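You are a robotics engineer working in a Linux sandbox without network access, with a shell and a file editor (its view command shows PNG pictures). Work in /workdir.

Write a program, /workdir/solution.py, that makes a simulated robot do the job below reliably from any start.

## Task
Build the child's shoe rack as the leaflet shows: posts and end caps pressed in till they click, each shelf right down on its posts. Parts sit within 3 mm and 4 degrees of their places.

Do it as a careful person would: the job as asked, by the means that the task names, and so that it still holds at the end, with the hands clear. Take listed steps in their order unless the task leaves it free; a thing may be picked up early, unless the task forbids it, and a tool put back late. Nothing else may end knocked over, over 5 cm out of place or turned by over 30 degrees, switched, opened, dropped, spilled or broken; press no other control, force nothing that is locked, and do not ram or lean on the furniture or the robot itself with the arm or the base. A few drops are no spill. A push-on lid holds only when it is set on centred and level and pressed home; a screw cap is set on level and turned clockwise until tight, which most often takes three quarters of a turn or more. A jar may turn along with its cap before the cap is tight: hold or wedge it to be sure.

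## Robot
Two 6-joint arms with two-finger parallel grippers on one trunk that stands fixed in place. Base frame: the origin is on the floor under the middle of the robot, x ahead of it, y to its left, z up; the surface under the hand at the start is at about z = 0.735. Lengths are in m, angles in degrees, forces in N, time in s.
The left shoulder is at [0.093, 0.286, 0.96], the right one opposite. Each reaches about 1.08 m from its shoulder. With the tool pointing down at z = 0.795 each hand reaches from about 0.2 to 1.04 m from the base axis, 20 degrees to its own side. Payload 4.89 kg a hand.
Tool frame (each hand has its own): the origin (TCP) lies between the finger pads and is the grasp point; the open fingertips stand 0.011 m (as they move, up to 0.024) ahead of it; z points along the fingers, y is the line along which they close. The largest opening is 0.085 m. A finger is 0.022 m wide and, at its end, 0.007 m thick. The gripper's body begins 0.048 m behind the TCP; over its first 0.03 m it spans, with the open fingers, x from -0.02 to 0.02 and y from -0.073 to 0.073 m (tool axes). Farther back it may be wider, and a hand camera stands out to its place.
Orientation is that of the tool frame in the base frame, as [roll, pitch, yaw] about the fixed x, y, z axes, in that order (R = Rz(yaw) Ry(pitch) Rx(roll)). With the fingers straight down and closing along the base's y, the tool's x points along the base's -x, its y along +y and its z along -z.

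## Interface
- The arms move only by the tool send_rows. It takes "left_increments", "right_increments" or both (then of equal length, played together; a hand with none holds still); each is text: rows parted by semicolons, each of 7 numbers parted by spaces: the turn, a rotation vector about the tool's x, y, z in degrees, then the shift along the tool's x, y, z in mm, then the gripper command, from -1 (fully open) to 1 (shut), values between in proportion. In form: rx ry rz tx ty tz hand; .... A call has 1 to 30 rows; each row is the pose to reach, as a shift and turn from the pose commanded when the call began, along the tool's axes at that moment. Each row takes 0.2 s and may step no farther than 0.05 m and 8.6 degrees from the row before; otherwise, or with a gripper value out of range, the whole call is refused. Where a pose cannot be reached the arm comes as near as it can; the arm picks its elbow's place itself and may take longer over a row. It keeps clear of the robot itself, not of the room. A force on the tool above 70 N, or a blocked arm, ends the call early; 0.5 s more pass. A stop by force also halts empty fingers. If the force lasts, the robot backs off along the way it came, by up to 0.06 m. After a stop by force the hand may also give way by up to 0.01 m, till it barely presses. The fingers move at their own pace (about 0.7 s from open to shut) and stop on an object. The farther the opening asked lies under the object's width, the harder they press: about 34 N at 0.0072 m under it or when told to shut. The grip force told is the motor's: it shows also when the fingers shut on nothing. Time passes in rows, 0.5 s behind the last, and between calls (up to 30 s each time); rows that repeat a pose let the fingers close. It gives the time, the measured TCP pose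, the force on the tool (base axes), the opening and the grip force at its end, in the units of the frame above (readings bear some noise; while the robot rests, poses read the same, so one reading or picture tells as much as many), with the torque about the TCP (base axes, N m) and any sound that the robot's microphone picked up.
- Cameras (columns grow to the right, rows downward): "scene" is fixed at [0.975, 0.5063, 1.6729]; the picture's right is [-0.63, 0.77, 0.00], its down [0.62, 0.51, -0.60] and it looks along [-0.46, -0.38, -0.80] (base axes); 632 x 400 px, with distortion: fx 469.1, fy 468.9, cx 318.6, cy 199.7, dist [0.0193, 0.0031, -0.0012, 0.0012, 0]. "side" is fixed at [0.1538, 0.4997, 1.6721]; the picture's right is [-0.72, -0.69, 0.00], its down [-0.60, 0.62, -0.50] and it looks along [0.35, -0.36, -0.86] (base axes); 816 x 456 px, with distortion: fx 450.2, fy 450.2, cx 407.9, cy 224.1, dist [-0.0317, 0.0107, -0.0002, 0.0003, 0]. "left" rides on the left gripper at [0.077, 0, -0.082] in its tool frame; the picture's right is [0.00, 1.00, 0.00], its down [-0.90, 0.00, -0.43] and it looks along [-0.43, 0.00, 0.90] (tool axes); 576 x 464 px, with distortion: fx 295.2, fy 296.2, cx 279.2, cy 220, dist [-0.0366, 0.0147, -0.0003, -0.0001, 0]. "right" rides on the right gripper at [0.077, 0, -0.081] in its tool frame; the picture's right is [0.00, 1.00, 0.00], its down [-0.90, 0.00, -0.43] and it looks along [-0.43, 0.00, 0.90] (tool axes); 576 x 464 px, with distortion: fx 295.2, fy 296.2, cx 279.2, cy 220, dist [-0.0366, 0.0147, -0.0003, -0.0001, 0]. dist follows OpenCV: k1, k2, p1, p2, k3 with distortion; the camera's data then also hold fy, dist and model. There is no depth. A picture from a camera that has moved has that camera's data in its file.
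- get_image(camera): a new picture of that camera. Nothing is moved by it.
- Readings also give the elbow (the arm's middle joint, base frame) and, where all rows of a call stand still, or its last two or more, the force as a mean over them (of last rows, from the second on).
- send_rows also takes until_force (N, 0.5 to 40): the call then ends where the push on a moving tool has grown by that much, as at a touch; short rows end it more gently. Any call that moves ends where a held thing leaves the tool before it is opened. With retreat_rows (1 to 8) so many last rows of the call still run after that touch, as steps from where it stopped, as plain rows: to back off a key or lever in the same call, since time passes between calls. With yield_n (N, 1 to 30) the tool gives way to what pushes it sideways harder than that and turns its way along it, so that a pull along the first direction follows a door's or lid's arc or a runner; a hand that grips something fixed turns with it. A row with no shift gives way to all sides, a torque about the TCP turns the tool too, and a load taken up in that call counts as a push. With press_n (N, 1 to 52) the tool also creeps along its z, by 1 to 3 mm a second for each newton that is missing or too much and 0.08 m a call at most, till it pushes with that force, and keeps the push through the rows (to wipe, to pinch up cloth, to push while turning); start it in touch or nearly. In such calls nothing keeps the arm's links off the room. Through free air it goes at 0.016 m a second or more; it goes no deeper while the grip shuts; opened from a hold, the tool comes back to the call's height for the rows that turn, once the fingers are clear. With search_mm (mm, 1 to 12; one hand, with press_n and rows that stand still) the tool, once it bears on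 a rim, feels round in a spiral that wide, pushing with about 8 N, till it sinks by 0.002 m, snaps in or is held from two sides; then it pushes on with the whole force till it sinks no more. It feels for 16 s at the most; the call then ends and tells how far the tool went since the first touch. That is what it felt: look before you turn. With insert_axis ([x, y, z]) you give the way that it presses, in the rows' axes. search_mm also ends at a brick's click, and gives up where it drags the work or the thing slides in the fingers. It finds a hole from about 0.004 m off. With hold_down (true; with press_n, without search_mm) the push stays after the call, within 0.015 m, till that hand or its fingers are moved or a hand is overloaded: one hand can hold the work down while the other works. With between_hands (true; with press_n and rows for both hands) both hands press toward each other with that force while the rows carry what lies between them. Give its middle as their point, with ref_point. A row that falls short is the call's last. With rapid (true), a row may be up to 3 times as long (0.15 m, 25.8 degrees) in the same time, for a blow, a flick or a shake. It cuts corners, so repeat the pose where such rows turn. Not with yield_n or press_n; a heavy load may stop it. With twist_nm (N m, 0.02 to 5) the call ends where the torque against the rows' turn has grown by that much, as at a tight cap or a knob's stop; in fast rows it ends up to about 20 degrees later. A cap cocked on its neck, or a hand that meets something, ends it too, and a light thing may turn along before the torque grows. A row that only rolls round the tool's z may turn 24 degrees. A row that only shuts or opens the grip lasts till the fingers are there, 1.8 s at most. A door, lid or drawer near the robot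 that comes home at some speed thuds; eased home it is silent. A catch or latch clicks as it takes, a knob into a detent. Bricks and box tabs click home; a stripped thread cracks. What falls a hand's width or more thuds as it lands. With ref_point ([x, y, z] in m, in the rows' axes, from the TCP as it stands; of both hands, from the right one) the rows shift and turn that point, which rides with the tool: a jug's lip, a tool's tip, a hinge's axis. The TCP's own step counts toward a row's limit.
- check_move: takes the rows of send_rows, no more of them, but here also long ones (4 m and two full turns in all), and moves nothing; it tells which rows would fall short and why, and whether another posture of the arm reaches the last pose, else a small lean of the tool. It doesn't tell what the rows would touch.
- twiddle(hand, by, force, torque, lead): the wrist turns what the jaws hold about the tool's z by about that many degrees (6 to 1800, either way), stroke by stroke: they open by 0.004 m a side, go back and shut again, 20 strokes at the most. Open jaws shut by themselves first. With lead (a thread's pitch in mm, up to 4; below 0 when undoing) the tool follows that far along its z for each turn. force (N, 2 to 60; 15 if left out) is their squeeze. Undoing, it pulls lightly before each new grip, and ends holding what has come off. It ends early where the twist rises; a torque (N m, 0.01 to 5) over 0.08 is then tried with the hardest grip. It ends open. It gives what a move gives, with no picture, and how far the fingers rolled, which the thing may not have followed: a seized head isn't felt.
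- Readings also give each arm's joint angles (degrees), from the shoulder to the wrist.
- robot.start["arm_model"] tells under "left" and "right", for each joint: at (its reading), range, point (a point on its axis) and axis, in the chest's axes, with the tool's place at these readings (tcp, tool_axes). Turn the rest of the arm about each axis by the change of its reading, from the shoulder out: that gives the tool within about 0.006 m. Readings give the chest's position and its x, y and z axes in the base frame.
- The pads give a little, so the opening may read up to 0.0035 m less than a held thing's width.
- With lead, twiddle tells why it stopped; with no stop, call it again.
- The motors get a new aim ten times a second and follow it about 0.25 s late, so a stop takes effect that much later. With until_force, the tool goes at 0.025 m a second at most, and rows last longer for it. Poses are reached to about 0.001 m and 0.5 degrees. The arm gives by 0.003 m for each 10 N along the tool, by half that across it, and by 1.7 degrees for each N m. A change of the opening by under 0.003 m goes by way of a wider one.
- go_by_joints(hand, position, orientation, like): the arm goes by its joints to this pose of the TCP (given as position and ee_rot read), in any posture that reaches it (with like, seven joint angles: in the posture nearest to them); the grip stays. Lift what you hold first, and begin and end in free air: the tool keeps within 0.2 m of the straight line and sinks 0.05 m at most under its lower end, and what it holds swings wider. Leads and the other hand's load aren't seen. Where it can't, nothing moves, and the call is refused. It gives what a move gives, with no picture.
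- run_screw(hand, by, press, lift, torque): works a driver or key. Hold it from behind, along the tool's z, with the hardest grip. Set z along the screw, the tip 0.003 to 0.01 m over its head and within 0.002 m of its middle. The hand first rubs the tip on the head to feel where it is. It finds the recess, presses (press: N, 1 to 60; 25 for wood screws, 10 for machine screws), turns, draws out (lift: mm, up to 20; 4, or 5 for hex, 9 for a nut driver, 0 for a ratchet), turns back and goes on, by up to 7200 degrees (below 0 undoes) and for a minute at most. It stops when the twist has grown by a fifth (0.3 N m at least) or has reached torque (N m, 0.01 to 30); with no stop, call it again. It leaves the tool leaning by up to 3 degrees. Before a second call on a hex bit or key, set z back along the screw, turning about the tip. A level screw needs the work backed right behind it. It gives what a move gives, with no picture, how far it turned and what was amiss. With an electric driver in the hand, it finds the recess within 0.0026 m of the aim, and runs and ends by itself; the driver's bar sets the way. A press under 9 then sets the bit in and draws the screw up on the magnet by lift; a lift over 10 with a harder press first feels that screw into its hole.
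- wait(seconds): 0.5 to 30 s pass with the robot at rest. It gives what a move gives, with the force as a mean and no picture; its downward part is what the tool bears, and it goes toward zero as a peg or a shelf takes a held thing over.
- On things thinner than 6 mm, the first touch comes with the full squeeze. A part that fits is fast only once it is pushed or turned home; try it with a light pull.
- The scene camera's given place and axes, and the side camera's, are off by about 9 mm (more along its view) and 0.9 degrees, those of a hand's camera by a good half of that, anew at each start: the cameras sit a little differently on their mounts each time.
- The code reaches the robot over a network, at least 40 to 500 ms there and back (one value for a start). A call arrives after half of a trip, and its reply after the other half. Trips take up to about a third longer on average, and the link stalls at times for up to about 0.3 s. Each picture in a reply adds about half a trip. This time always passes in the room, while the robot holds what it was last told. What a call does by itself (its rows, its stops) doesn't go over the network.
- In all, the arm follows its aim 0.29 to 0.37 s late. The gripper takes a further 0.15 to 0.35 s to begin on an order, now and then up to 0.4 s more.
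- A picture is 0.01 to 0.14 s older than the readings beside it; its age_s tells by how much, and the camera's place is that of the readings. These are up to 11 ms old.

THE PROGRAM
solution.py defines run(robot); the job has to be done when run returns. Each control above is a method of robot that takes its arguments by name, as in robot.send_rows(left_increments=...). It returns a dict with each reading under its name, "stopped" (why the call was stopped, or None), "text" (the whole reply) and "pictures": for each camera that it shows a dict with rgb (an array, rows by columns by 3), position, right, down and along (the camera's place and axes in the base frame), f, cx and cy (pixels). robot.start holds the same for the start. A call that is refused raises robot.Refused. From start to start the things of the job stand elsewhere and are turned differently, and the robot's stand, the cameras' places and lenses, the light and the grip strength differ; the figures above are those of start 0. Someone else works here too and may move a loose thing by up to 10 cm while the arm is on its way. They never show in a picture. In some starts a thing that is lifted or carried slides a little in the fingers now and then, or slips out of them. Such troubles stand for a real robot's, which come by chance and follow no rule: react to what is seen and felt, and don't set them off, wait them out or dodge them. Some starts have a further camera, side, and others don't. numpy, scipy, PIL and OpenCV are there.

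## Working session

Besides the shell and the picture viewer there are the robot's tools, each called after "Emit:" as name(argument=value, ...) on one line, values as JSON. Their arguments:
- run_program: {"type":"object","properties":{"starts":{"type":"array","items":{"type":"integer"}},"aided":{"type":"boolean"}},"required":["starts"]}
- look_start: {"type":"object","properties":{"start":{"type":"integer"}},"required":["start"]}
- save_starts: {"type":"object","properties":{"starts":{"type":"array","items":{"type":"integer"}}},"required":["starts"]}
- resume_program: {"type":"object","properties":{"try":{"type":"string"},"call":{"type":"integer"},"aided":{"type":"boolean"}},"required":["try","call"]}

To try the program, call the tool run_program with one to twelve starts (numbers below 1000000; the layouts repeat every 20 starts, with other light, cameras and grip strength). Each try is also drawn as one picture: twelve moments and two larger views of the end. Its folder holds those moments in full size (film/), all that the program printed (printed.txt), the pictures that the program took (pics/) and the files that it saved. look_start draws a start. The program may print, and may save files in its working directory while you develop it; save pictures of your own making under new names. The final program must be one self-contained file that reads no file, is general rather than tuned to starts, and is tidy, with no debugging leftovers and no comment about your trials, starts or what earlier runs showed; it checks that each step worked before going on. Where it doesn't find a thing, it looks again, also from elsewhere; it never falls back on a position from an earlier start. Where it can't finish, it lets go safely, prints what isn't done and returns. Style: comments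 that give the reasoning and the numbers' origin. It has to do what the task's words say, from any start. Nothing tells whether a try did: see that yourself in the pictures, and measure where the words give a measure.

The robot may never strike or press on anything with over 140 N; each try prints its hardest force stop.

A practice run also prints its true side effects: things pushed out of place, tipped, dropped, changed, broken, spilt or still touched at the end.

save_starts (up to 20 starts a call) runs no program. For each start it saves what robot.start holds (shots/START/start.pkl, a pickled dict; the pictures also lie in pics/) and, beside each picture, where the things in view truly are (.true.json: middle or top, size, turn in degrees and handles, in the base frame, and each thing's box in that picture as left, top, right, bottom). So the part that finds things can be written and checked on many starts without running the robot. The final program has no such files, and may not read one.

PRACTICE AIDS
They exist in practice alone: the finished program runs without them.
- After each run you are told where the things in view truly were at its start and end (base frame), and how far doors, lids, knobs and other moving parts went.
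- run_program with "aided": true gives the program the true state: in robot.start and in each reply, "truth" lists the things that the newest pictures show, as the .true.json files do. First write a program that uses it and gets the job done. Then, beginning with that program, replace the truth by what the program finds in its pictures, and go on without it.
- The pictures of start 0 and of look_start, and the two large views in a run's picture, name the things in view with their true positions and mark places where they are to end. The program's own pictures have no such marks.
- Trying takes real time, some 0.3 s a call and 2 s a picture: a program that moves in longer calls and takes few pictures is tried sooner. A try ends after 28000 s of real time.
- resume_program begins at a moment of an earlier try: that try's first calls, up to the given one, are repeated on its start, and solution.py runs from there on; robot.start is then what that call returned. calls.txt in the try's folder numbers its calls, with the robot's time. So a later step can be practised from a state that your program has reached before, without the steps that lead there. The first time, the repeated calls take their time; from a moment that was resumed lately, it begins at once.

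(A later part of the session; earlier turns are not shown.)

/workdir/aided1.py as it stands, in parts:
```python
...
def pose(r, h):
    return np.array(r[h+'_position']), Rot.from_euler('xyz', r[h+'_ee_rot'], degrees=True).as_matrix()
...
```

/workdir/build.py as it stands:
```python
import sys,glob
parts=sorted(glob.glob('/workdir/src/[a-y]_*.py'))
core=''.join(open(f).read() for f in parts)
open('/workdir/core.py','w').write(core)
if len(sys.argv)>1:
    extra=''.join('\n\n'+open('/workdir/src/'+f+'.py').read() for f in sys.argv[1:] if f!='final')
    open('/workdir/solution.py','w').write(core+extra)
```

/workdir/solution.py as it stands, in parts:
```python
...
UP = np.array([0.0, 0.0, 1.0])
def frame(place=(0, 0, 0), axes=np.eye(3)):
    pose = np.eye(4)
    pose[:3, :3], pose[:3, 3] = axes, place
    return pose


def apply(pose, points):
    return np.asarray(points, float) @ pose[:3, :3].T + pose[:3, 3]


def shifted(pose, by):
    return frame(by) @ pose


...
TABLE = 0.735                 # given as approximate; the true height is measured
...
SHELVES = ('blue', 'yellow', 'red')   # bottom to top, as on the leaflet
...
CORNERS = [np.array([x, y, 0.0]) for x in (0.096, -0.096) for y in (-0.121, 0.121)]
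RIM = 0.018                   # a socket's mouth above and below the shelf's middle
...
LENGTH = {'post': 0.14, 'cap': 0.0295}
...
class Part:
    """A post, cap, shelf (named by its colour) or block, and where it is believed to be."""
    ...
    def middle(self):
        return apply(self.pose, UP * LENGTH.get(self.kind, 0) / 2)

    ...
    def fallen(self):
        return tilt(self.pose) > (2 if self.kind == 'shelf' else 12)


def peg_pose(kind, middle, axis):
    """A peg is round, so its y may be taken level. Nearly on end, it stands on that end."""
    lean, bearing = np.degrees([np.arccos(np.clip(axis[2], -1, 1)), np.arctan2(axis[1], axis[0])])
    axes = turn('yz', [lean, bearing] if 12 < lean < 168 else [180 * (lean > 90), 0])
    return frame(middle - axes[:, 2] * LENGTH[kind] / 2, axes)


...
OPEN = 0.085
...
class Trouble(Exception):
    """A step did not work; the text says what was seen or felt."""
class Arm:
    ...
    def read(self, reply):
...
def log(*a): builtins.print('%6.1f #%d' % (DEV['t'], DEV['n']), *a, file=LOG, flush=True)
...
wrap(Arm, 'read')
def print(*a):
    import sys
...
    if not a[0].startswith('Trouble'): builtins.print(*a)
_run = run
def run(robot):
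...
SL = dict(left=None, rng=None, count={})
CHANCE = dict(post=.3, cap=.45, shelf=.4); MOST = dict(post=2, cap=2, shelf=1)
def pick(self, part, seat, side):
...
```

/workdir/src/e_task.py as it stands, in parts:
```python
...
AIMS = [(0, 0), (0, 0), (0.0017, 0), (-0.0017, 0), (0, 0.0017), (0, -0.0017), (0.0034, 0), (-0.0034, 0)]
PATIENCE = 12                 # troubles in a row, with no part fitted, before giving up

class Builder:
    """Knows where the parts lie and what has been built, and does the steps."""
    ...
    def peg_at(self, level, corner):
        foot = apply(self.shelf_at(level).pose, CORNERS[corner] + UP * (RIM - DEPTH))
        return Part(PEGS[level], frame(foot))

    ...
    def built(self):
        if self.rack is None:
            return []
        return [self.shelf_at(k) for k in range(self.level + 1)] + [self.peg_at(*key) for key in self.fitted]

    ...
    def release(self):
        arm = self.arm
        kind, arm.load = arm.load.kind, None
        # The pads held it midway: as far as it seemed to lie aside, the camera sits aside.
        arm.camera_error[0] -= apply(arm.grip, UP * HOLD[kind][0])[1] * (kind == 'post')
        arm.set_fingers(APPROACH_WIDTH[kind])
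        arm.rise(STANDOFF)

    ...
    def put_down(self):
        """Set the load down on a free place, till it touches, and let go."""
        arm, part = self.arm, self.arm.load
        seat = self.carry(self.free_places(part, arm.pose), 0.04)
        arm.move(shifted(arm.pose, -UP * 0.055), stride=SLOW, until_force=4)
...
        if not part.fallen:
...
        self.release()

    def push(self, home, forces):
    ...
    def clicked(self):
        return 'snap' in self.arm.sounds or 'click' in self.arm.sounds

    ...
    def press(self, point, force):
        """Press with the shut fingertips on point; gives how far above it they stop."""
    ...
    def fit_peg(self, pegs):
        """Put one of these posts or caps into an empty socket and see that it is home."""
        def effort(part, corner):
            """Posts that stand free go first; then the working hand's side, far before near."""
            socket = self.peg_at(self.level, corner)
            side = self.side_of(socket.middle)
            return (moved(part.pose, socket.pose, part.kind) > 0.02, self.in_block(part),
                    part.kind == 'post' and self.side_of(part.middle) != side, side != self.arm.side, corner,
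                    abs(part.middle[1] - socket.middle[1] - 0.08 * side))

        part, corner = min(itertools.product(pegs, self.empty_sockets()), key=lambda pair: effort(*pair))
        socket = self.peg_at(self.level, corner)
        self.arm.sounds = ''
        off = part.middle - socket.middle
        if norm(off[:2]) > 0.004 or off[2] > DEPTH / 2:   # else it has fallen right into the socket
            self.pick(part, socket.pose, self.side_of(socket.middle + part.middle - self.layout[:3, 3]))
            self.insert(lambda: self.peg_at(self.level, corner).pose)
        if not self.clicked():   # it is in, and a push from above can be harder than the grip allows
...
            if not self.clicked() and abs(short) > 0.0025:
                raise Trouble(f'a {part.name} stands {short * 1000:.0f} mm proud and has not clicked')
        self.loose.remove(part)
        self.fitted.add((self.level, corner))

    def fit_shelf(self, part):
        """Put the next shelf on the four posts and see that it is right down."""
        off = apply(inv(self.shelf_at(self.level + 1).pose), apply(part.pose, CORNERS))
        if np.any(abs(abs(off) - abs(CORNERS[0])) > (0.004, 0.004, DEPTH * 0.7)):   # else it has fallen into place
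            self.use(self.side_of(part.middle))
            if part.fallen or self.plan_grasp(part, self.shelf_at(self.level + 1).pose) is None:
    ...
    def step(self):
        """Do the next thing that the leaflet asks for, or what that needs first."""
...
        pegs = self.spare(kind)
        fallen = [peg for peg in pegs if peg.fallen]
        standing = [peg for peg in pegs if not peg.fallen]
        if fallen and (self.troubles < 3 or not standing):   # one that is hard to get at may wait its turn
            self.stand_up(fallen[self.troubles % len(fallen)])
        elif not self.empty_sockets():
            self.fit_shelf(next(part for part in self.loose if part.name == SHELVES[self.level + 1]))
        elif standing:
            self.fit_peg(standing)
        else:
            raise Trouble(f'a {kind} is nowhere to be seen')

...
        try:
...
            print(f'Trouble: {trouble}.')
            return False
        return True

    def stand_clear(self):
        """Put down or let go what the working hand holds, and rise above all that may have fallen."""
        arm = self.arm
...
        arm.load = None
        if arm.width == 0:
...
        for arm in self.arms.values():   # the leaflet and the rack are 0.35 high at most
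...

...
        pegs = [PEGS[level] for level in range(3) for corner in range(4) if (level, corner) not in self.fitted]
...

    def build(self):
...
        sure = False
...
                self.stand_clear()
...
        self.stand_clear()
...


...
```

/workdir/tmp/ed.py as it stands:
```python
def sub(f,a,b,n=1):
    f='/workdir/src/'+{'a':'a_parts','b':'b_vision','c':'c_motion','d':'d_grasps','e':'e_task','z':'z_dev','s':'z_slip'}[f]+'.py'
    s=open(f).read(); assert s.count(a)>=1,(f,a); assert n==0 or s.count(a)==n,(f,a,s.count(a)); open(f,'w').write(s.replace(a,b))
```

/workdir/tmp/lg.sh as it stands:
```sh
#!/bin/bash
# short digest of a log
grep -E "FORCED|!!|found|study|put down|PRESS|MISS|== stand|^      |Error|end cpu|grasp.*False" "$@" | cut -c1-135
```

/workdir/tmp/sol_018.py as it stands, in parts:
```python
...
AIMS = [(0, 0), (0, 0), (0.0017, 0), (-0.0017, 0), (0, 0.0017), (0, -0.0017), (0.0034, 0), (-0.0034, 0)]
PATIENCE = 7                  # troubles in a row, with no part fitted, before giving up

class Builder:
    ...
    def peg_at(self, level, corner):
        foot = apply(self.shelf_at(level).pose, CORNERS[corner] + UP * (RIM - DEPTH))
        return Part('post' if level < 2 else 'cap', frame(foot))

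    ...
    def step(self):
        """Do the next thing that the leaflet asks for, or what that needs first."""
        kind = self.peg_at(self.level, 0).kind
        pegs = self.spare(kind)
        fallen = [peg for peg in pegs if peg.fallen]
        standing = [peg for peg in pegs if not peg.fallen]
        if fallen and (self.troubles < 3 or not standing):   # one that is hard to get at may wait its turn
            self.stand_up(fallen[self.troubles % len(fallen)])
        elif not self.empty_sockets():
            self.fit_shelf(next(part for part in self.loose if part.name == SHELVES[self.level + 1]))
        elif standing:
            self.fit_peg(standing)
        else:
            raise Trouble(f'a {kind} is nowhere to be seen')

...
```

```bash
cd /workdir && cat > tmp/e2.py <<'E'
from ed import sub
sub('e',"""        self.loose.remove(part)
        if not self.clicked():   # it is in, and a push from above can be harder than the grip allows
            self.loose.append(part)
            short = self.press(apply(part.pose, UP * LENGTH[part.kind]) * (1, 1, 0) + UP * (socket.pose[2, 3] + LENGTH[part.kind]), 30)
            if not self.clicked() and abs(short) > 0.0025:
                raise Trouble(f'a {part.name} stands {short * 1000:.0f} mm proud and has not clicked')
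            self.loose.remove(part)
""","""        if not self.clicked():   # it is in, and a push from above can be harder than the grip allows
            short = self.press(np.r_[part.middle[:2], socket.pose[2, 3] + LENGTH[part.kind]], 30)
            if not self.clicked() and abs(short) > 0.0025:
                raise Trouble(f'a {part.name} stands {short * 1000:.0f} mm proud and has not clicked')
        self.loose.remove(part)
""")
sub('e',"""        pose = arm.pose @ arm.grip
        self.release()
        part.pose = frame((*pose[:2, 3], seat[2, 3]), seat[:3, :3]) if not Part(part.name, seat).fallen else peg_pose(
            part.kind, Part(part.name, pose).middle, pose[:3, 2])
""","""        part.pose = arm.pose @ arm.grip
        if not part.fallen:
            part.pose = frame((*part.pose[:2, 3], seat[2, 3]), seat[:3, :3])
        self.release()
""")
s=open('/workdir/src/e_task.py').read(); i=s.index('    def stand_clear(self):')
s=s[:i]+'''    def attempt(self, action, *arguments, **named):
        """Do something and tell whether it went well. A fit that finds nothing may raise ValueError."""
        try:
            action(*arguments, **named)
        except (Trouble, self.robot.Refused, ValueError) as trouble:
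            print(f'Trouble: {trouble}.')
            return False
        return True

    def stand_clear(self):
        """Put down or let go what the working hand holds, and rise above all that may have fallen."""
        arm = self.arm
        if arm.load and not self.attempt(self.put_down) and arm.load:
            # With no free place to go to, it is lowered where it is till it rests on something.
            self.attempt(arm.move, shifted(arm.pose, -UP * 0.35), stride=0.005, until_force=4)
        arm.load = None
        if arm.width == 0:
            self.attempt(arm.set_fingers, min(arm.opening + 0.012, OPEN))
        for arm in self.arms.values():   # the leaflet and the rack are 0.35 high at most
            if arm.pose[2, 3] < TABLE + 0.39:
                self.attempt(arm.rise, TABLE + 0.4 - arm.pose[2, 3], 0.04)

    def to_do(self):
        """Names of the parts that are not yet fitted."""
        pegs = [self.peg_kind(level) for level in range(3) for corner in range(4) if (level, corner) not in self.fitted]
        return [f'{name} shelf' for name in SHELVES[self.level + 1:]] + pegs

    def build(self):
        """Work through the leaflet; after any trouble, look at everything anew."""
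        sure = False
        while self.to_do() and self.troubles < PATIENCE:
            before = self.to_do()
            if not sure:
                self.stand_clear()
                sure = self.attempt(self.search if self.blocks else self.take_stock)
            sure = sure and self.attempt(self.step)
            self.troubles = self.troubles + (not sure) if self.to_do() == before else 0
        self.stand_clear()
        self.attempt(self.park)


def run(robot):
    builder = Builder(robot)
    builder.build()
    print('Not fitted: ' + ', '.join(builder.to_do()) if builder.to_do() else 'The shoe rack is built.')
'''
s=s.replace("self.peg_kind(level) for","PEGS[level] for").replace("Part('post' if level < 2 else 'cap', frame(foot))","Part(PEGS[level], frame(foot))").replace("kind = self.peg_at(self.level, 0).kind","kind = PEGS[self.level]").replace("PATIENCE = 7 ","PATIENCE = 12")
open('/workdir/src/e_task.py','w').write(s)
sub('a',"""CORNERS = [""","""PEGS = ('post', 'post', 'cap')        # what goes into the sockets of each
CORNERS = [""")
sub('z',"""def print(*a):
    if not a[0].startswith('Trouble'): builtins.print(*a)
""","""def print(*a):
    import sys
    e = sys.exc_info()[1]
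    if e is not None and not isinstance(e, Trouble): log('!! Error', traceback.format_exc()); builtins.print(*a)
    if not a[0].startswith('Trouble'): builtins.print(*a)
""")
sub('s',"CHANCE = dict(post=.0, cap=.0, shelf=1)","CHANCE = dict(post=.3, cap=.45, shelf=.4)")
E
tmp/r tmp/e2.py && python3 build.py z_dev z_slip && python3 -c "import ast;ast.parse(open('solution.py').read())"; df -h /workdir | tail -1; du -sh runs
```

```text
/dev/vda        252G  3.8G   78G   5% /
2.4G	runs
```

Emit:
run_program(starts=[2,3,4,10,12,14], aided=true)

```text
start 2: the program ran to its end; ended at 1606 s after 996 calls; force stops 0; side effects: none; picture: runs/020_start2/film.png
truly, at the start (base frame, m): blue rack shelf middle [0.602, -0.008, 0.761], turned -90.0 degrees; yellow rack shelf middle [0.497, 0.295, 0.761], turned -90.0 degrees; red rack shelf middle [0.504, -0.345, 0.761], turned 93.0 degrees; steel post middle [0.675, 0.355, 0.817], turned -90.0 degrees; steel post middle [0.675, 0.303, 0.817], turned -90.0 degrees; steel post middle [0.675, 0.251, 0.817], turned -90.0 degrees; steel post middle [0.675, 0.199, 0.817], turned -90.0 degrees; steel post middle [0.675, -0.215, 0.817], turned -90.0 degrees; steel post middle [0.675, -0.267, 0.817], turned -90.0 degrees; steel post middle [0.675, -0.319, 0.817], turned -90.0 degrees; steel post middle [0.675, -0.371, 0.817], turned -90.0 degrees; end cap middle [0.405, 0.126, 0.758], turned -62.0 degrees; end cap middle [0.427, 0.022, 0.758], turned -90.0 degrees; end cap middle [0.408, -0.029, 0.758], turned -45.0 degrees; end cap middle [0.399, -0.132, 0.758], turned 82.0 degrees; post block middle [0.675, 0.277, 0.754], turned -90.0 degrees
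truly, at the end (base frame, m): blue rack shelf middle [0.601, -0.009, 0.761], turned -90.0 degrees; yellow rack shelf middle [0.601, -0.009, 0.905], turned -90.0 degrees; red rack shelf middle [0.601, -0.008, 1.049], turned 90.0 degrees; steel post middle [0.505, 0.112, 0.977], turned -90.0 degrees; steel post middle [0.696, 0.113, 0.977], turned -90.0 degrees; steel post middle [0.504, 0.111, 0.833], turned -95.0 degrees; steel post middle [0.696, 0.112, 0.833], turned -90.0 degrees; steel post middle [0.697, -0.13, 0.833], turned -90.0 degrees; steel post middle [0.505, -0.131, 0.833], turned -90.0 degrees; steel post middle [0.697, -0.129, 0.977], turned -92.0 degrees; steel post middle [0.505, -0.13, 0.977], turned -90.0 degrees; end cap middle [0.696, 0.113, 1.067], turned -62.0 degrees; end cap middle [0.506, -0.13, 1.067], turned -90.0 degrees; end cap middle [0.698, -0.129, 1.067], turned -44.0 degrees; end cap middle [0.622, -0.129, 1.078], turned 79.0 degrees
Not fitted: cap
140:F-post; 173:F-post; 326:a post stands -43 mm proud and has not c; 481:F-cap; 526:F-cap; 610:a cap is nowhere to be seen; 644:a cap is nowhere to be seen; 679:a cap is nowhere to be seen; 714:a cap is nowhere to be seen; 749:a cap is nowhere to be seen; 784:a cap is nowhere to be seen; 819:a cap is nowhere to be seen

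start 3: the program ran to its end; ended at 728 s after 473 calls; force stops 0; side effects: none; picture: runs/020_start3/film.png
truly, at the start (base frame, m): blue rack shelf middle [0.603, 0.048, 0.761], turned -89.0 degrees; yellow rack shelf middle [0.493, 0.349, 0.761], turned -89.0 degrees; red rack shelf middle [0.504, -0.257, 0.761], turned -89.0 degrees; steel post middle [0.67, 0.412, 0.817], turned -89.0 degrees; steel post middle [0.671, 0.36, 0.817], turned -89.0 degrees; steel post middle [0.672, 0.308, 0.817], turned -89.0 degrees; steel post middle [0.673, 0.256, 0.817], turned -89.0 degrees; steel post middle [0.68, -0.158, 0.817], turned -89.0 degrees; steel post middle [0.681, -0.21, 0.817], turned -89.0 degrees; steel post middle [0.682, -0.262, 0.817], turned -89.0 degrees; steel post middle [0.683, -0.314, 0.817], turned -89.0 degrees; end cap middle [0.408, 0.165, 0.758], turned -53.0 degrees; end cap middle [0.435, 0.063, 0.758], turned 95.0 degrees; end cap middle [0.429, 0.015, 0.758], turned -89.0 degrees; end cap middle [0.406, -0.072, 0.758], turned -34.0 degrees; post block middle [0.682, -0.236, 0.754], turned -89.0 degrees
truly, at the end (base frame, m): blue rack shelf middle [0.604, 0.048, 0.761], turned -89.0 degrees; yellow rack shelf middle [0.604, 0.048, 0.905], turned -89.0 degrees; red rack shelf middle [0.604, 0.048, 1.049], turned -89.0 degrees; steel post middle [0.505, 0.167, 0.977], turned -89.0 degrees; steel post middle [0.697, 0.171, 0.977], turned -89.0 degrees; steel post middle [0.505, 0.167, 0.833], turned -89.0 degrees; steel post middle [0.697, 0.171, 0.833], turned -89.0 degrees; steel post middle [0.702, -0.071, 0.833], turned -87.0 degrees; steel post middle [0.51, -0.075, 0.833], turned -89.0 degrees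; steel post middle [0.703, -0.071, 0.977], turned -89.0 degrees; steel post middle [0.511, -0.075, 0.977], turned -89.0 degrees; end cap middle [0.698, 0.171, 1.067], turned -51.0 degrees; end cap middle [0.506, 0.167, 1.067], turned 95.0 degrees; end cap middle [0.511, -0.075, 1.067], turned -89.0 degrees; end cap middle [0.703, -0.071, 1.067], turned -26.0 degrees
The shoe rack is built.
54:F-post; 104:F-post; 306:the red has left the fingers; 358:the cap has left the fingers; 387:F-cap

start 4: the program ran to its end; ended at 2418 s after 1139 calls; force stops 0; side effects: none; picture: runs/020_start4/film.png
truly, at the start (base frame, m): blue rack shelf middle [0.594, 0.053, 0.761], turned 87.0 degrees; yellow rack shelf middle [0.497, 0.345, 0.761], turned -90.0 degrees; red rack shelf middle [0.497, -0.261, 0.761], turned -90.0 degrees; steel post middle [0.675, 0.405, 0.817], turned -90.0 degrees; steel post middle [0.675, 0.353, 0.817], turned -90.0 degrees; steel post middle [0.675, 0.301, 0.817], turned -90.0 degrees; steel post middle [0.675, 0.249, 0.817], turned -90.0 degrees; steel post middle [0.675, -0.165, 0.817], turned -90.0 degrees; steel post middle [0.675, -0.217, 0.817], turned -90.0 degrees; steel post middle [0.675, -0.269, 0.817], turned -90.0 degrees; steel post middle [0.675, -0.321, 0.817], turned -90.0 degrees; end cap middle [0.416, 0.164, 0.758], turned 168.0 degrees; end cap middle [0.427, 0.072, 0.758], turned -90.0 degrees; end cap middle [0.427, 0.012, 0.758], turned -90.0 degrees; end cap middle [0.427, -0.048, 0.758], turned -90.0 degrees; beige work board middle [0.547, 0.042, 0.739], turned -90.0 degrees
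truly, at the end (base frame, m): blue rack shelf middle [0.594, 0.05, 0.761], turned 87.0 degrees; yellow rack shelf middle [0.594, 0.05, 0.905], turned -93.0 degrees; red rack shelf middle [0.497, -0.261, 0.761], turned -90.0 degrees; steel post middle [0.505, 0.176, 0.977], turned -90.0 degrees; steel post middle [0.697, 0.165, 0.977], turned -90.0 degrees; steel post middle [0.505, 0.176, 0.833], turned -91.0 degrees; steel post middle [0.697, 0.165, 0.833], turned -91.0 degrees; steel post middle [0.743, -0.169, 0.75], turned 80.0 degrees; steel post middle [0.683, -0.076, 0.833], turned -91.0 degrees; steel post middle [0.492, -0.065, 0.833], turned -90.0 degrees; steel post middle [0.683, -0.077, 0.977], turned -90.0 degrees; end cap middle [0.416, 0.164, 0.758], turned 168.0 degrees; end cap middle [0.427, 0.072, 0.758], turned -90.0 degrees; end cap middle [0.427, 0.012, 0.758], turned -90.0 degrees; end cap middle [0.427, -0.048, 0.758], turned -90.0 degrees
Not fitted: red shelf, post, cap, cap, cap, cap
107:F-post; 140:F-post; 169:there is no room to grasp the post; 210:there is no room to grasp the post; 254:there is no room to grasp the post; 298:there is no room to grasp the post; 318:the post is not where it was; 363:there is no room to grasp the post; 407:there is no room to grasp the post; 451:there is no room to grasp the post; 519:there is no room to grasp the post; 563:there is no room to grasp the post

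start 10: the program ran to its end; ended at 4775 s after 2867 calls; force stops 0; side effects: none; picture: runs/020_start10/film.png
truly, at the start (base frame, m): blue rack shelf middle [0.452, -0.004, 0.761], turned -90.0 degrees; yellow rack shelf middle [0.346, 0.299, 0.761], turned -90.0 degrees; red rack shelf middle [0.347, -0.307, 0.761], turned -90.0 degrees; steel post middle [0.524, 0.36, 0.817], turned -90.0 degrees; steel post middle [0.524, 0.308, 0.817], turned -90.0 degrees; steel post middle [0.524, 0.256, 0.817], turned -90.0 degrees; steel post middle [0.524, 0.204, 0.817], turned -90.0 degrees; steel post middle [0.525, -0.21, 0.817], turned -90.0 degrees; steel post middle [0.525, -0.262, 0.817], turned -90.0 degrees; steel post middle [0.525, -0.314, 0.817], turned -90.0 degrees; steel post middle [0.525, -0.366, 0.817], turned -90.0 degrees; end cap middle [0.253, 0.116, 0.758], turned -169.0 degrees; end cap middle [0.255, 0.032, 0.758], turned 33.0 degrees; end cap middle [0.277, -0.034, 0.758], turned -90.0 degrees; end cap middle [0.253, -0.13, 0.758], turned -77.0 degrees; post block middle [0.525, -0.288, 0.754], turned -90.0 degrees
truly, at the end (base frame, m): blue rack shelf middle [0.451, -0.004, 0.761], turned -90.0 degrees; yellow rack shelf middle [0.355, 0.326, 0.761], turned -90.0 degrees; red rack shelf middle [0.347, -0.307, 0.761], turned -90.0 degrees; steel post middle [0.524, 0.36, 0.817], turned -90.0 degrees; steel post middle [0.524, 0.308, 0.817], turned -90.0 degrees; steel post middle [0.354, 0.116, 0.833], turned -90.0 degrees; steel post middle [0.546, 0.117, 0.833], turned -90.0 degrees; steel post middle [0.547, -0.125, 0.833], turned -54.0 degrees; steel post middle [0.355, -0.126, 0.833], turned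 -77.0 degrees; steel post middle [0.525, -0.314, 0.817], turned -90.0 degrees; steel post middle [0.525, -0.366, 0.817], turned -90.0 degrees; end cap middle [0.253, 0.116, 0.758], turned -169.0 degrees; end cap middle [0.255, 0.032, 0.758], turned 33.0 degrees; end cap middle [0.277, -0.034, 0.758], turned -90.0 degrees; end cap middle [0.253, -0.13, 0.758], turned -77.0 degrees
Not fitted: yellow shelf, red shelf, post, post, post, post, cap, cap, cap, cap
55:F-post; 88:the post has left the fingers; 357:the yellow has left the fingers; 701:the yellow has left the fingers; 818:the yellow has left the fingers; 892:the yellow has left the fingers; 1019:the yellow has left the fingers; 1114:the yellow has left the fingers; 2001:the yellow has left the fingers; 2163:the yellow has left the fingers; 2314:the yellow has left the fingers; 2596:the yellow has left the fingers

start 12: the program ran to its end; ended at 1559 s after 822 calls; force stops 0; side effects: none; picture: runs/020_start12/film.png
truly, at the start (base frame, m): blue rack shelf middle [0.552, -0.008, 0.761], turned -90.0 degrees; yellow rack shelf middle [0.447, 0.295, 0.761], turned -90.0 degrees; red rack shelf middle [0.447, -0.311, 0.761], turned -90.0 degrees; steel post middle [0.625, 0.355, 0.817], turned -90.0 degrees; steel post middle [0.625, 0.303, 0.817], turned -90.0 degrees; steel post middle [0.625, 0.251, 0.817], turned -90.0 degrees; steel post middle [0.625, 0.199, 0.817], turned -90.0 degrees; steel post middle [0.625, -0.215, 0.817], turned -90.0 degrees; steel post middle [0.625, -0.267, 0.817], turned -90.0 degrees; steel post middle [0.625, -0.319, 0.817], turned -90.0 degrees; steel post middle [0.625, -0.371, 0.817], turned -90.0 degrees; end cap middle [0.383,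 0.126, 0.758], turned 146.0 degrees; end cap middle [0.377, 0.022, 0.758], turned -90.0 degrees; end cap middle [0.377, -0.038, 0.758], turned -90.0 degrees; end cap middle [0.377, -0.098, 0.758], turned -90.0 degrees; post block middle [0.625, -0.293, 0.754], turned -90.0 degrees
truly, at the end (base frame, m): blue rack shelf middle [0.55, -0.01, 0.761], turned -90.0 degrees; yellow rack shelf middle [0.55, -0.01, 0.905], turned -90.0 degrees; red rack shelf middle [0.55, -0.01, 1.049], turned -90.0 degrees; steel post middle [0.455, 0.112, 0.977], turned -90.0 degrees; steel post middle [0.647, 0.11, 0.977], turned -90.0 degrees; steel post middle [0.455, 0.111, 0.833], turned -90.0 degrees; steel post middle [0.647, 0.11, 0.833], turned -90.0 degrees; steel post middle [0.646, -0.132, 0.833], turned 157.0 degrees; steel post middle [0.454, -0.131, 0.833], turned -90.0 degrees; steel post middle [0.645, -0.132, 0.977], turned -90.0 degrees; steel post middle [0.453, -0.13, 0.977], turned -90.0 degrees; end cap middle [0.646, 0.11, 1.067], turned 146.0 degrees; end cap middle [0.453, -0.13, 1.067], turned -90.0 degrees; end cap middle [0.645, -0.132, 1.067], turned -89.0 degrees; end cap middle [0.543, -0.116, 1.059], turned -90.0 degrees
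Not fitted: cap
55:F-post; 293:F-cap; 338:F-cap; 447:a cap is nowhere to be seen; 481:a cap is nowhere to be seen; 515:a cap is nowhere to be seen; 549:a cap is nowhere to be seen; 583:a cap is nowhere to be seen; 617:a cap is nowhere to be seen; 651:a cap is nowhere to be seen; 685:a cap is nowhere to be seen; 719:a cap is nowhere to be seen

start 14: the program ran to its end; ended at 1837 s after 880 calls; force stops 0; side effects: none; picture: runs/020_start14/film.png
truly, at the start (base frame, m): blue rack shelf middle [0.607, 0.047, 0.761], turned -89.0 degrees; yellow rack shelf middle [0.497, 0.348, 0.761], turned -89.0 degrees; red rack shelf middle [0.506, -0.257, 0.761], turned -89.0 degrees; steel post middle [0.674, 0.411, 0.817], turned -89.0 degrees; steel post middle [0.675, 0.359, 0.817], turned -89.0 degrees; steel post middle [0.676, 0.307, 0.817], turned -89.0 degrees; steel post middle [0.677, 0.255, 0.817], turned -89.0 degrees; steel post middle [0.683, -0.159, 0.817], turned -89.0 degrees; steel post middle [0.684, -0.211, 0.817], turned -89.0 degrees; steel post middle [0.684, -0.263, 0.817], turned -89.0 degrees; steel post middle [0.685, -0.315, 0.817], turned -89.0 degrees; end cap middle [0.412, 0.154, 0.758], turned 1.0 degrees; end cap middle [0.431, 0.074, 0.758], turned -89.0 degrees; end cap middle [0.432, 0.014, 0.758], turned -89.0 degrees; end cap middle [0.45, -0.082, 0.758], turned -146.0 degrees; post block middle [0.675, 0.333, 0.754], turned -89.0 degrees
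truly, at the end (base frame, m): blue rack shelf middle [0.605, 0.048, 0.761], turned -89.0 degrees; yellow rack shelf middle [0.605, 0.048, 0.905], turned -89.0 degrees; red rack shelf middle [0.506, -0.257, 0.761], turned -89.0 degrees; steel post middle [0.7, 0.17, 0.977], turned -89.0 degrees; steel post middle [0.738, 0.056, 0.745], turned 2.0 degrees; steel post middle [0.508, 0.168, 0.833], turned -89.0 degrees; steel post middle [0.7, 0.17, 0.833], turned -89.0 degrees; steel post middle [0.702, -0.072, 0.833], turned -76.0 degrees; steel post middle [0.51, -0.074, 0.833], turned -89.0 degrees; steel post middle [0.702, -0.072, 0.977], turned -89.0 degrees; steel post middle [0.51, -0.074, 0.977], turned -89.0 degrees; end cap middle [0.412, 0.154, 0.758], turned 1.0 degrees; end cap middle [0.431, 0.074, 0.758], turned -89.0 degrees; end cap middle [0.432, 0.014, 0.758], turned -89.0 degrees; end cap middle [0.45, -0.082, 0.758], turned -146.0 degrees
Not fitted: red shelf, post, cap, cap, cap, cap
52:F-post; 82:F-post; 184:F-yellow; 283:a post stands -43 mm proud and has not c; 310:no post lies where one seemed to; 338:there is no room to grasp the post; 382:the post is not where it was; 410:the post is not where it was; 439:the post is not where it was; 481:no post lies where one seemed to; 507:the post is not where it was; 535:there is no room to grasp the post
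```

```bash
cd /workdir && grep -n '' runs/020_start10/log.txt | sed -n '75,135p' | cut -c1-170; grep -c 'put down yellow' runs/020_start10/log.txt
```

```text
75: 285.1 #158   settle 2 miss 0.6
76: 285.1 #159   held p54 0.79 d [-0.  -0.1 -0.1] post [ 355.2 -126.2  852.4] yaw -0.0 tilt 0.3 vs truth [ 0.2 -0.2 -0.6] tilt 0 
77: 288.6 #160     r [ 356.1 -125.4  886.5] [0.2, -0.8, 0.6] 0.0187 10 stopped in row snap
78: 288.6 #160   push short -0.8 snap 
79: 291.9 #162 == fit_peg level 0 2
80: 294.6 #163   grasp left (array([0., 0., 0.]), 0, array([  0.,   0., 125.])) cpu 0.1
81: 297.5 #165   locate p55 1.00 post [526.3 204.7 814.9] yaw 0.0 tilt 0.0 vs truth [ 2.3  0.7 -2.1] tilt 0
82: 299.1 #166   settle 1 miss 0.5
83: 299.1 #167   locate p56 1.00 post [526.1 204.8 815.2] yaw 0.0 tilt 0.0 vs truth [ 2.1  0.8 -1.8] tilt 0
84: 307.9 #172   held p57 1.00 d [ 0.7  0.2 -1.3] post [567.3 117.7 879. ] yaw -0.0 tilt 0.6 vs truth [ 1.3  0.7 -0. ] tilt 0 
85: 307.9 #172   rack p57 0.90 d [-0.2  1.1  0.9] blue [451.6  -3.5 761.8] yaw 0.1 tilt 0.0 vs truth [0.6 0.5 0.8] tilt 0
86: 310.4 #173   settle 1 miss 0.4
87: 310.4 #174   held p58 1.00 d [ 0.6 -0.1 -0.3] post [547.2 118.  853.8] yaw -0.0 tilt 0.3 vs truth [ 0.2  1.  -0.2] tilt 0 
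88: 313.9 #175     l [549.1 117.  886.4] [-0.3, 0.1, 0.7] 0.0189 10 stopped in row snap
89: 313.9 #175   push short -0.7 snap 
90: 316.9 #177 == fit_peg level 0 3
91: 316.9 #177   grasp left (array([0., 0., 0.]), 0, array([  0.,   0., 125.])) cpu 0.1
92: 319.3 #179   locate p59 1.00 post [526.3 255.4 814.6] yaw 0.0 tilt 0.0 vs truth [ 2.3 -0.6 -2.4] tilt 0
93: 322.2 #181   settle 2 miss 0.3
94: 322.2 #182   locate p60 1.00 post [526.2 255.5 814.9] yaw 0.0 tilt 0.0 vs truth [ 2.2 -0.5 -2.1] tilt 0
95: 331.6 #187   held p61 0.96 d [ 1.1 -1.  -1.8] post [374.6 116.7 879.6] yaw 0.1 tilt 0.6 vs truth [ 0.6 -0.3 -0.4] tilt 0 
96: 331.6 #187   rack p61 0.89 d [-0.1 -1.3  0.1] blue [451.5  -4.8 761.9] yaw 0.1 tilt 0.0 vs truth [ 0.5 -0.8  0.9] tilt 0
97: 334.0 #188   settle 1 miss 0.5
98: 334.0 #189   held p62 0.96 d [ 0.2 -0.1 -0. ] post [354.7 115.9 854.5] yaw 0.1 tilt 0.2 vs truth [ 0.7 -0.1 -0.5] tilt 0 
99: 337.5 #190     l [356.9 116.  886.6] [-0.8, 1.7, 0.1] 0.0189 10 stopped in row snap
100: 337.5 #190   push short -0.9 snap 
101: 340.7 #192 == fit_shelf level 0 4
102: 340.7 #192   grasp left False cpu 0.1
103: 340.7 #192   grasp left (array([-0., 20.,  0.]), 20, array([ 2.1,  0. , 11.8])) cpu 2.5
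104: 347.2 #194   locate p63 0.82 yellow [346.3 298.6 761.6] yaw 0.1 tilt 0.0 vs truth [ 0.3 -0.4  0.6] tilt 0
105: 349.6 #195   settle 1 miss 0.7
106: 349.6 #196   locate p64 0.85 yellow [346.3 298.6 761.9] yaw 0.1 tilt 0.0 vs truth [ 0.3 -0.4  0.9] tilt 0
107: 361.0 #201     l [348.5 299.9 773.6] [0.1, -0.4, -0.3] 0.0176 4 stopped in row 
108: 364.0 #203   put down yellow [346.2 299.9 761.1] yaw 0.1 tilt 0.0 vs truth [ 0.2 -0.1  0.1] tilt 0
109: 364.0 #203 == fit_shelf level 0 4
110: 364.0 #203   grasp left False cpu 0.1
111: 364.0 #203   grasp left (array([ 0. , 20. ,  0.1]), 20, array([ 2.1,  0. , 11.8])) cpu 0.5
112: 365.8 #205   locate p65 0.82 yellow [346.  299.6 761.7] yaw 0.1 tilt 0.0 vs truth [-0.  -0.4  0.7] tilt 0
113: 367.5 #206   settle 1 miss 0.7
114: 367.5 #207   locate p66 0.86 yellow [346.1 299.5 761.6] yaw 0.1 tilt 0.0 vs truth [ 0.1 -0.5  0.6] tilt 0
115: 378.8 #212     l [347.7 300.3 773.3] [0.7, 1.0, -0.3] 0.0176 4 stopped in row 
116: 381.8 #214   put down yellow [345.8 300.3 761.1] yaw 0.1 tilt 0.0 vs truth [0.8 0.3 0.1] tilt 0
117: 381.8 #214 == fit_shelf level 0 4
118: 381.8 #214   grasp left False cpu 0.1
119: 381.8 #214   grasp left (array([ 0. , 20. ,  0.1]), 20, array([ 2.1,  0. , 11.8])) cpu 0.5
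120: 383.6 #216   locate p67 0.81 yellow [345.5 299.8 761.6] yaw -0.1 tilt 0.0 vs truth [ 0.5 -0.2  0.6] tilt 0
121: 386.3 #218   settle 2 miss 0.9
122: 386.3 #219   locate p68 0.85 yellow [345.4 299.8 761.6] yaw -0.0 tilt 0.0 vs truth [ 0.4 -0.2  0.6] tilt 0
123: 397.6 #224     l [349.  301.1 773.1] [-1.6, -0.8, 0.6] 0.0175 4 stopped in row 
124: 400.6 #226   put down yellow [346.1 301.1 761.1] yaw 0.1 tilt 0.0 vs truth [0.1 0.1 0.1] tilt 0
125: 400.6 #226 == fit_shelf level 0 4
126: 400.6 #226   grasp left False cpu 0.1
127: 400.6 #226   grasp left (array([ 0. , 20. ,  0.1]), 20, array([ 2.1,  0. , 11.8])) cpu 0.5
128: 402.4 #228   locate p69 0.81 yellow [345.9 300.6 761.5] yaw -0.0 tilt 0.0 vs truth [-0.1 -0.4  0.5] tilt 0
129: 405.1 #230   settle 2 miss 0.3
130: 405.1 #231   locate p70 0.83 yellow [346.2 300.7 761.8] yaw -0.0 tilt 0.0 vs truth [ 0.2 -0.3  0.8] tilt 0
131: 416.5 #236     l [349.3 300.9 772.6] [0.9, 0.1, 0.1] 0.0179 4 stopped in row 
132: 419.5 #238   put down yellow [346.8 300.9 761.1] yaw 0.1 tilt 0.0 vs truth [ 0.8 -0.1  0.1] tilt 0
133: 419.5 #238 == fit_shelf level 0 4
134: 419.5 #238   grasp left False cpu 0.1
135: 419.5 #238   grasp left (array([ 0. , 20. ,  0.1]), 20, array([ 2.1,  0. , 11.8])) cpu 0.5
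211
```

```bash
cd /workdir && grep -h 'left the tool' runs/0[12]*/log.txt | cut -c1-110; tmp/lg.sh runs/020_start2/log.txt | head -40
```

```text
   189.9 left [0.3758 0.1648 1.0747] [-0.7, -0.1, 0.1] 0.0001 stopped in row 10 (left hand): the held thing le
   124.6 left [0.4976 0.3458 0.9122] [0.9, 0.4, 0.0] 0.0 stopped in row 10 (left hand): the held thing left th
  63.7 #46     r [485.8 -29.7 992.7] [0.8, 0.3, -0.8] 0.0001 None stopped in row 10 (right hand): the held thi
 580.9 #330     r [ 400.1 -260.2 1005.4] [1.2, -0.1, 0.1] 0.0 None stopped in row 12 (right hand): the held th
 674.7 #378     r [ 397.2 -258.2  821.2] [-0.4, 0.3, -0.4] 0.0002 None stopped in row 3 (right hand): the held
 464.5 #281     r [ 368.7 -245.2 1087.6] [0.1, -0.5, 0.6] 0.0001 None stopped in row 19 (right hand): the held
 153.0 #88     r [ 590.  -240.8  947.1] [-0.3, 0.0, 0.8] 0.0002 None stopped in row 12 (right hand): the held 
1173.3 #701     l [365.4 326.3 823.6] [-1.0, -0.2, -0.2] 0.0 None stopped in row 1 (left hand): the held thing
1500.0 #892     l [364.9 325.7 824. ] [0.1, 0.2, 0.5] 0.0 None stopped in row 1 (left hand): the held thing le
4769.0 #2864     l [363.6 327.9 822.9] [0.5, 0.4, -0.3] 0.0 None stopped in row 1 (left hand): the held thing 
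  82.2 #54   found p24 cpu 9 missing 0 0
 138.0 #93   push short 16.2  MISS
 201.5 #140 FORCED post [-98.1 119.7  49.6]
 212.1 #144   put down post [764.8 289.9 805. ] yaw 0.0 tilt 0.0 vs truth [ 0.8 -1.1  0. ] tilt 0
 238.6 #162   found p54 cpu 9 missing 0 0 
      yellow [497.6 295.5 760.6] yaw -0.1 tilt 0.0 vs truth [ 0.6  0.5 -0.4] tilt 0 
      red [ 504.4 -346.   762.1] yaw 2.8 tilt 0.0 vs truth [ 0.4 -1.   1.1] tilt 0 
      post [766.2 290.7 803.9] yaw 0.0 tilt 0.0 vs truth [ 2.2 -0.3 -1.1] tilt 0 
      cap [405.8 126.  757.8] yaw 0.0 tilt 0.0 vs truth [ 0.8 -0.  -0.2] tilt 0 
      cap [427.8  20.5 757.8] yaw 0.0 tilt 0.0 vs truth [ 0.8 -1.5 -0.2] tilt 0 
      cap [408.8 -30.  757.8] yaw 0.0 tilt 0.0 vs truth [ 0.8 -1.  -0.2] tilt 0 
      cap [ 398.5 -133.4  757.8] yaw 0.0 tilt 0.0 vs truth [-0.5 -1.4 -0.2] tilt 0
 265.5 #173 FORCED post [ 28.7 199.9  63.5]
 290.7 #192   found p64 cpu 9 missing 0 0 
      yellow [497.4 295.3 760.9] yaw -0.0 tilt 0.0 vs truth [ 0.4  0.3 -0.1] tilt 0 
      red [ 504.5 -345.7  762.7] yaw 2.8 tilt 0.0 vs truth [ 0.5 -0.7  1.7] tilt 0 
      post [631.6 191.3 812.7] yaw 0.0 tilt 0.0 vs truth [ 1.6 -0.7 -0.3] tilt 0 
      cap [405.8 125.  757.8] yaw 0.0 tilt 0.0 vs truth [ 0.8 -1.  -0.2] tilt 0 
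      cap [408.1 -29.6 757.8] yaw 0.0 tilt 0.0 vs truth [ 0.1 -0.6 -0.2] tilt 0 
      cap [427.8  20.6 757.8] yaw 0.0 tilt 0.0 vs truth [ 0.8 -1.4 -0.2] tilt 0 
      cap [ 398.9 -132.8  757.8] yaw 0.0 tilt 0.0 vs truth [-0.1 -0.8 -0.2] tilt 0
 444.5 #287   push short 19.5  MISS
 452.9 #294   push short 20.5  MISS
 462.1 #302   push short 20.9  MISS
 493.8 #326   PRESS short -42.6 
 493.8 #326 !! fit_peg: a post stands -43 mm proud and has not clicked (pic 97, share 0.61)
 523.7 #345   found p105 cpu 15 missing 0 0 
      red [ 504.6 -345.3  763. ] yaw 2.8 tilt 0.0 vs truth [ 0.6 -0.3  2. ] tilt 0 
      post [ 750.9 -124.2  805.5] yaw 0.0 tilt 0.0 vs truth [ 0.9 -0.2  0.5] tilt 0 
      cap [405.3 125.1 757.8] yaw 0.0 tilt 0.0 vs truth [ 0.3 -0.9 -0.2] tilt 0 
      cap [408.2 -29.5 757.8] yaw 0.0 tilt 0.0 vs truth [ 0.2 -0.5 -0.2] tilt 0 
      cap [427.3  20.8 757.8] yaw 0.0 tilt 0.0 vs truth [ 0.3 -1.2 -0.2] tilt 0 
      cap [ 399.  -132.7  757.8] yaw 0.0 tilt 0.0 vs truth [-0.  -0.7 -0.2] tilt 0
 570.3 #369   push short 17.6  MISS
 580.7 #378   push short 17.9  MISS
 593.0 #389   push short 16.8  MISS
 607.2 #402   push short 18.0  MISS
 618.1 #412   push short 18.0  MISS
 626.5 #419   push short 16.9  MISS
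 730.2 #481 FORCED cap [  19.9 -121.8  359.4]
```

```bash
cd /workdir && tmp/lg.sh runs/020_start4/log.txt | head -24; echo; tmp/lg.sh runs/020_start14/log.txt | head -50
```

```text
  78.9 #59   found p26 cpu 15 missing 0 0
 150.7 #107 FORCED post [  83.8 -168.2   63.9]
 174.9 #126   found p44 cpu 9 missing 0 0 
      yellow [497.3 344.4 762.5] yaw -0.1 tilt 0.0 vs truth [ 0.3 -0.6  1.5] tilt 0 
      red [ 496.8 -260.1  762.5] yaw -0.2 tilt 0.0 vs truth [-0.2  0.9  1.5] tilt 0 
      post [ 686.3 -124.4  814.3] yaw 0.0 tilt 0.0 vs truth [0.3 0.6 1.3] tilt 0 
      cap [416.2 163.4 757.8] yaw 0.0 tilt 0.0 vs truth [ 0.2 -0.6 -0.2] tilt 0 
      cap [427.2  71.6 757.8] yaw 0.0 tilt 0.0 vs truth [ 0.2 -0.4 -0.2] tilt 0 
      cap [427.3  11.7 757.8] yaw 0.0 tilt 0.0 vs truth [ 0.3 -0.3 -0.2] tilt 0 
      cap [427.3 -48.2 757.8] yaw 0.0 tilt 0.0 vs truth [ 0.3 -0.2 -0.2] tilt 0
 202.1 #140 FORCED post [  97.8 -115.9   66.5]
 225.4 #159   found p55 cpu 9 missing 0 0 
      yellow [497.1 344.5 762.3] yaw -0.0 tilt 0.0 vs truth [ 0.1 -0.5  1.3] tilt 0 
      red [ 496.8 -260.3  762.1] yaw -0.1 tilt 0.0 vs truth [-0.2  0.7  1.1] tilt 0 
      post [ 743.2 -167.9  751. ] yaw 134.1 tilt 82.7 vs truth [0.2 1.1 1. ] tilt 95 
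      cap [427.   71.4 757.8] yaw 0.0 tilt 0.0 vs truth [ 0.  -0.6 -0.2] tilt 0 
      cap [416.1 163.4 757.8] yaw 0.0 tilt 0.0 vs truth [ 0.1 -0.6 -0.2] tilt 0 
      cap [426.9 -47.5 757.8] yaw 0.0 tilt 0.0 vs truth [-0.1  0.5 -0.2] tilt 0 
      cap [426.7  11.5 757.8] yaw 0.0 tilt 0.0 vs truth [-0.3 -0.5 -0.2] tilt 0
 225.4 #159 == stand_up level 0 2
 248.8 #168   study p59 post [ 744.7 -168.5  749.5] yaw 134.5 tilt 83.8 vs truth [ 1.7  0.5 -0.5] tilt 95
 248.8 #168   grasp right False cpu 3.9
 256.1 #169   grasp left False cpu 4.6
 256.1 #169 !! pick: there is no room to grasp the post (pic 59, share 0.39)

  62.2 #42   found p18 cpu 7 missing 0 0
  82.0 #52 FORCED post [  91.9 -169.    67. ]
 108.1 #71   found p28 cpu 8 missing 0 0 
      yellow [497.5 348.6 762. ] yaw 0.9 tilt 0.0 vs truth [0.5 0.6 1. ] tilt 0 
      red [ 506.7 -257.2  762.3] yaw 0.9 tilt 0.0 vs truth [ 0.7 -0.2  1.3] tilt 0 
      post [ 702.5 -119.9  813.5] yaw 0.0 tilt 0.0 vs truth [1.5 0.1 0.5] tilt 0 
      cap [412.2 154.6 757.7] yaw 0.0 tilt 0.0 vs truth [ 0.2  0.6 -0.3] tilt 0 
      cap [431.9  74.7 757.7] yaw 0.0 tilt 0.0 vs truth [ 0.9  0.7 -0.3] tilt 0 
      cap [432.4  14.8 757.7] yaw 0.0 tilt 0.0 vs truth [ 0.4  0.8 -0.3] tilt 0 
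      cap [449.8 -82.6 757.7] yaw 0.0 tilt 0.0 vs truth [-0.2 -0.6 -0.3] tilt 0
 133.6 #82 FORCED post [ 105.4 -143.2   66.4]
 159.4 #101   found p38 cpu 8 missing 0 0 
      yellow [497.5 348.7 761.8] yaw 0.9 tilt 0.0 vs truth [0.5 0.7 0.8] tilt 0 
      red [ 506.7 -257.1  762.4] yaw 0.9 tilt 0.0 vs truth [ 0.7 -0.1  1.4] tilt 0 
      post [715.6 -93.6 813.2] yaw 0.0 tilt 0.0 vs truth [0.6 0.4 0.2] tilt 0 
      cap [412.2 154.5 757.7] yaw 0.0 tilt 0.0 vs truth [ 0.2  0.5 -0.3] tilt 0 
      cap [450.1 -82.6 757.7] yaw 0.0 tilt 0.0 vs truth [ 0.1 -0.6 -0.3] tilt 0 
      cap [431.6  73.8 757.7] yaw 0.0 tilt 0.0 vs truth [ 0.6 -0.2 -0.3] tilt 0 
      cap [432.   14.1 757.7] yaw 0.0 tilt 0.0 vs truth [ 0.   0.1 -0.3] tilt 0
 294.0 #184 FORCED yellow [-53.4 222.1 200.5]
 319.9 #203   found p68 cpu 14 missing 0 0 
      yellow [547.8 268.9 780. ] yaw -179.5 tilt 6.8 vs truth [-0.2 -0.1  1. ] tilt 7 
      red [ 506.5 -257.7  762.3] yaw 1.0 tilt 0.0 vs truth [ 0.5 -0.7  1.3] tilt 0 
      cap [411.  155.6 757.7] yaw 0.0 tilt 0.0 vs truth [-1.   1.6 -0.3] tilt 0 
      cap [432.2  14.2 757.7] yaw 0.0 tilt 0.0 vs truth [ 0.2  0.2 -0.3] tilt 0 
      cap [431.3  73.2 757.7] yaw 0.0 tilt 0.0 vs truth [ 0.3 -0.8 -0.3] tilt 0 
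      cap [449.7 -82.7 757.7] yaw 0.0 tilt 0.0 vs truth [-0.3 -0.7 -0.3] tilt 0
 358.6 #215   put down yellow [513.7 349.2 761. ] yaw 1.0 tilt 0.0 vs truth [ 0.7  0.2 -0. ] tilt 0
 424.6 #257   push short 21.1  MISS
 461.9 #283   PRESS short -42.7 
 461.9 #283 !! fit_peg: a post stands -43 mm proud and has not clicked (pic 87, share 0.50)
 489.2 #302   found p95 cpu 16 missing 0 0 
      red [ 506.4 -257.7  762.8] yaw 0.9 tilt 0.0 vs truth [ 0.4 -0.7  1.8] tilt 0 
      post [615.2 -85.8 764.6] yaw 178.4 tilt 77.6 vs truth [-86.8 -13.8 -68.4] tilt 0 
      cap [411.9 153.6 757.7] yaw 0.0 tilt 0.0 vs truth [-0.1 -0.4 -0.3] tilt 0 
      cap [431.3  73.2 757.7] yaw 0.0 tilt 0.0 vs truth [ 0.3 -0.8 -0.3] tilt 0 
      cap [432.3  14.2 757.7] yaw 0.0 tilt 0.0 vs truth [ 0.3  0.2 -0.3] tilt 0 
      cap [449.6 -83.3 757.7] yaw 0.0 tilt 0.0 vs truth [-0.4 -1.3 -0.3] tilt 0
 489.2 #302 == stand_up level 1 4
 515.0 #310 !! study: no post lies where one seemed to (pic 99, share 0.28)
 540.2 #328   found p107 cpu 16 missing 0 0 
      red [ 506.6 -257.9  762.5] yaw 0.9 tilt 0.0 vs truth [ 0.6 -0.9  1.5] tilt 0 
      post [613.  -84.9 767.2] yaw 178.2 tilt 77.3 vs truth [-89.  -12.9 -65.8] tilt 0 
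      cap [431.3  73.1 757.7] yaw 0.0 tilt 0.0 vs truth [ 0.3 -0.9 -0.3] tilt 0 
      cap [432.5  13.9 757.7] yaw 0.0 tilt 0.0 vs truth [ 0.5 -0.1 -0.3] tilt 0 
      cap [412.  153.1 757.7] yaw 0.0 tilt 0.0 vs truth [ 0.  -0.9 -0.3] tilt 0 
      cap [449.6 -83.3 757.7] yaw 0.0 tilt 0.0 vs truth [-0.4 -1.3 -0.3] tilt 0
 540.2 #328 == stand_up level 1 4
 568.3 #337   study p111 post [591.7 -74.7 794.7] yaw -176.9 tilt 83.3 vs truth [ 81.7  -0.7 -38.3] tilt 0
 568.3 #337   grasp right False cpu 7.9
```

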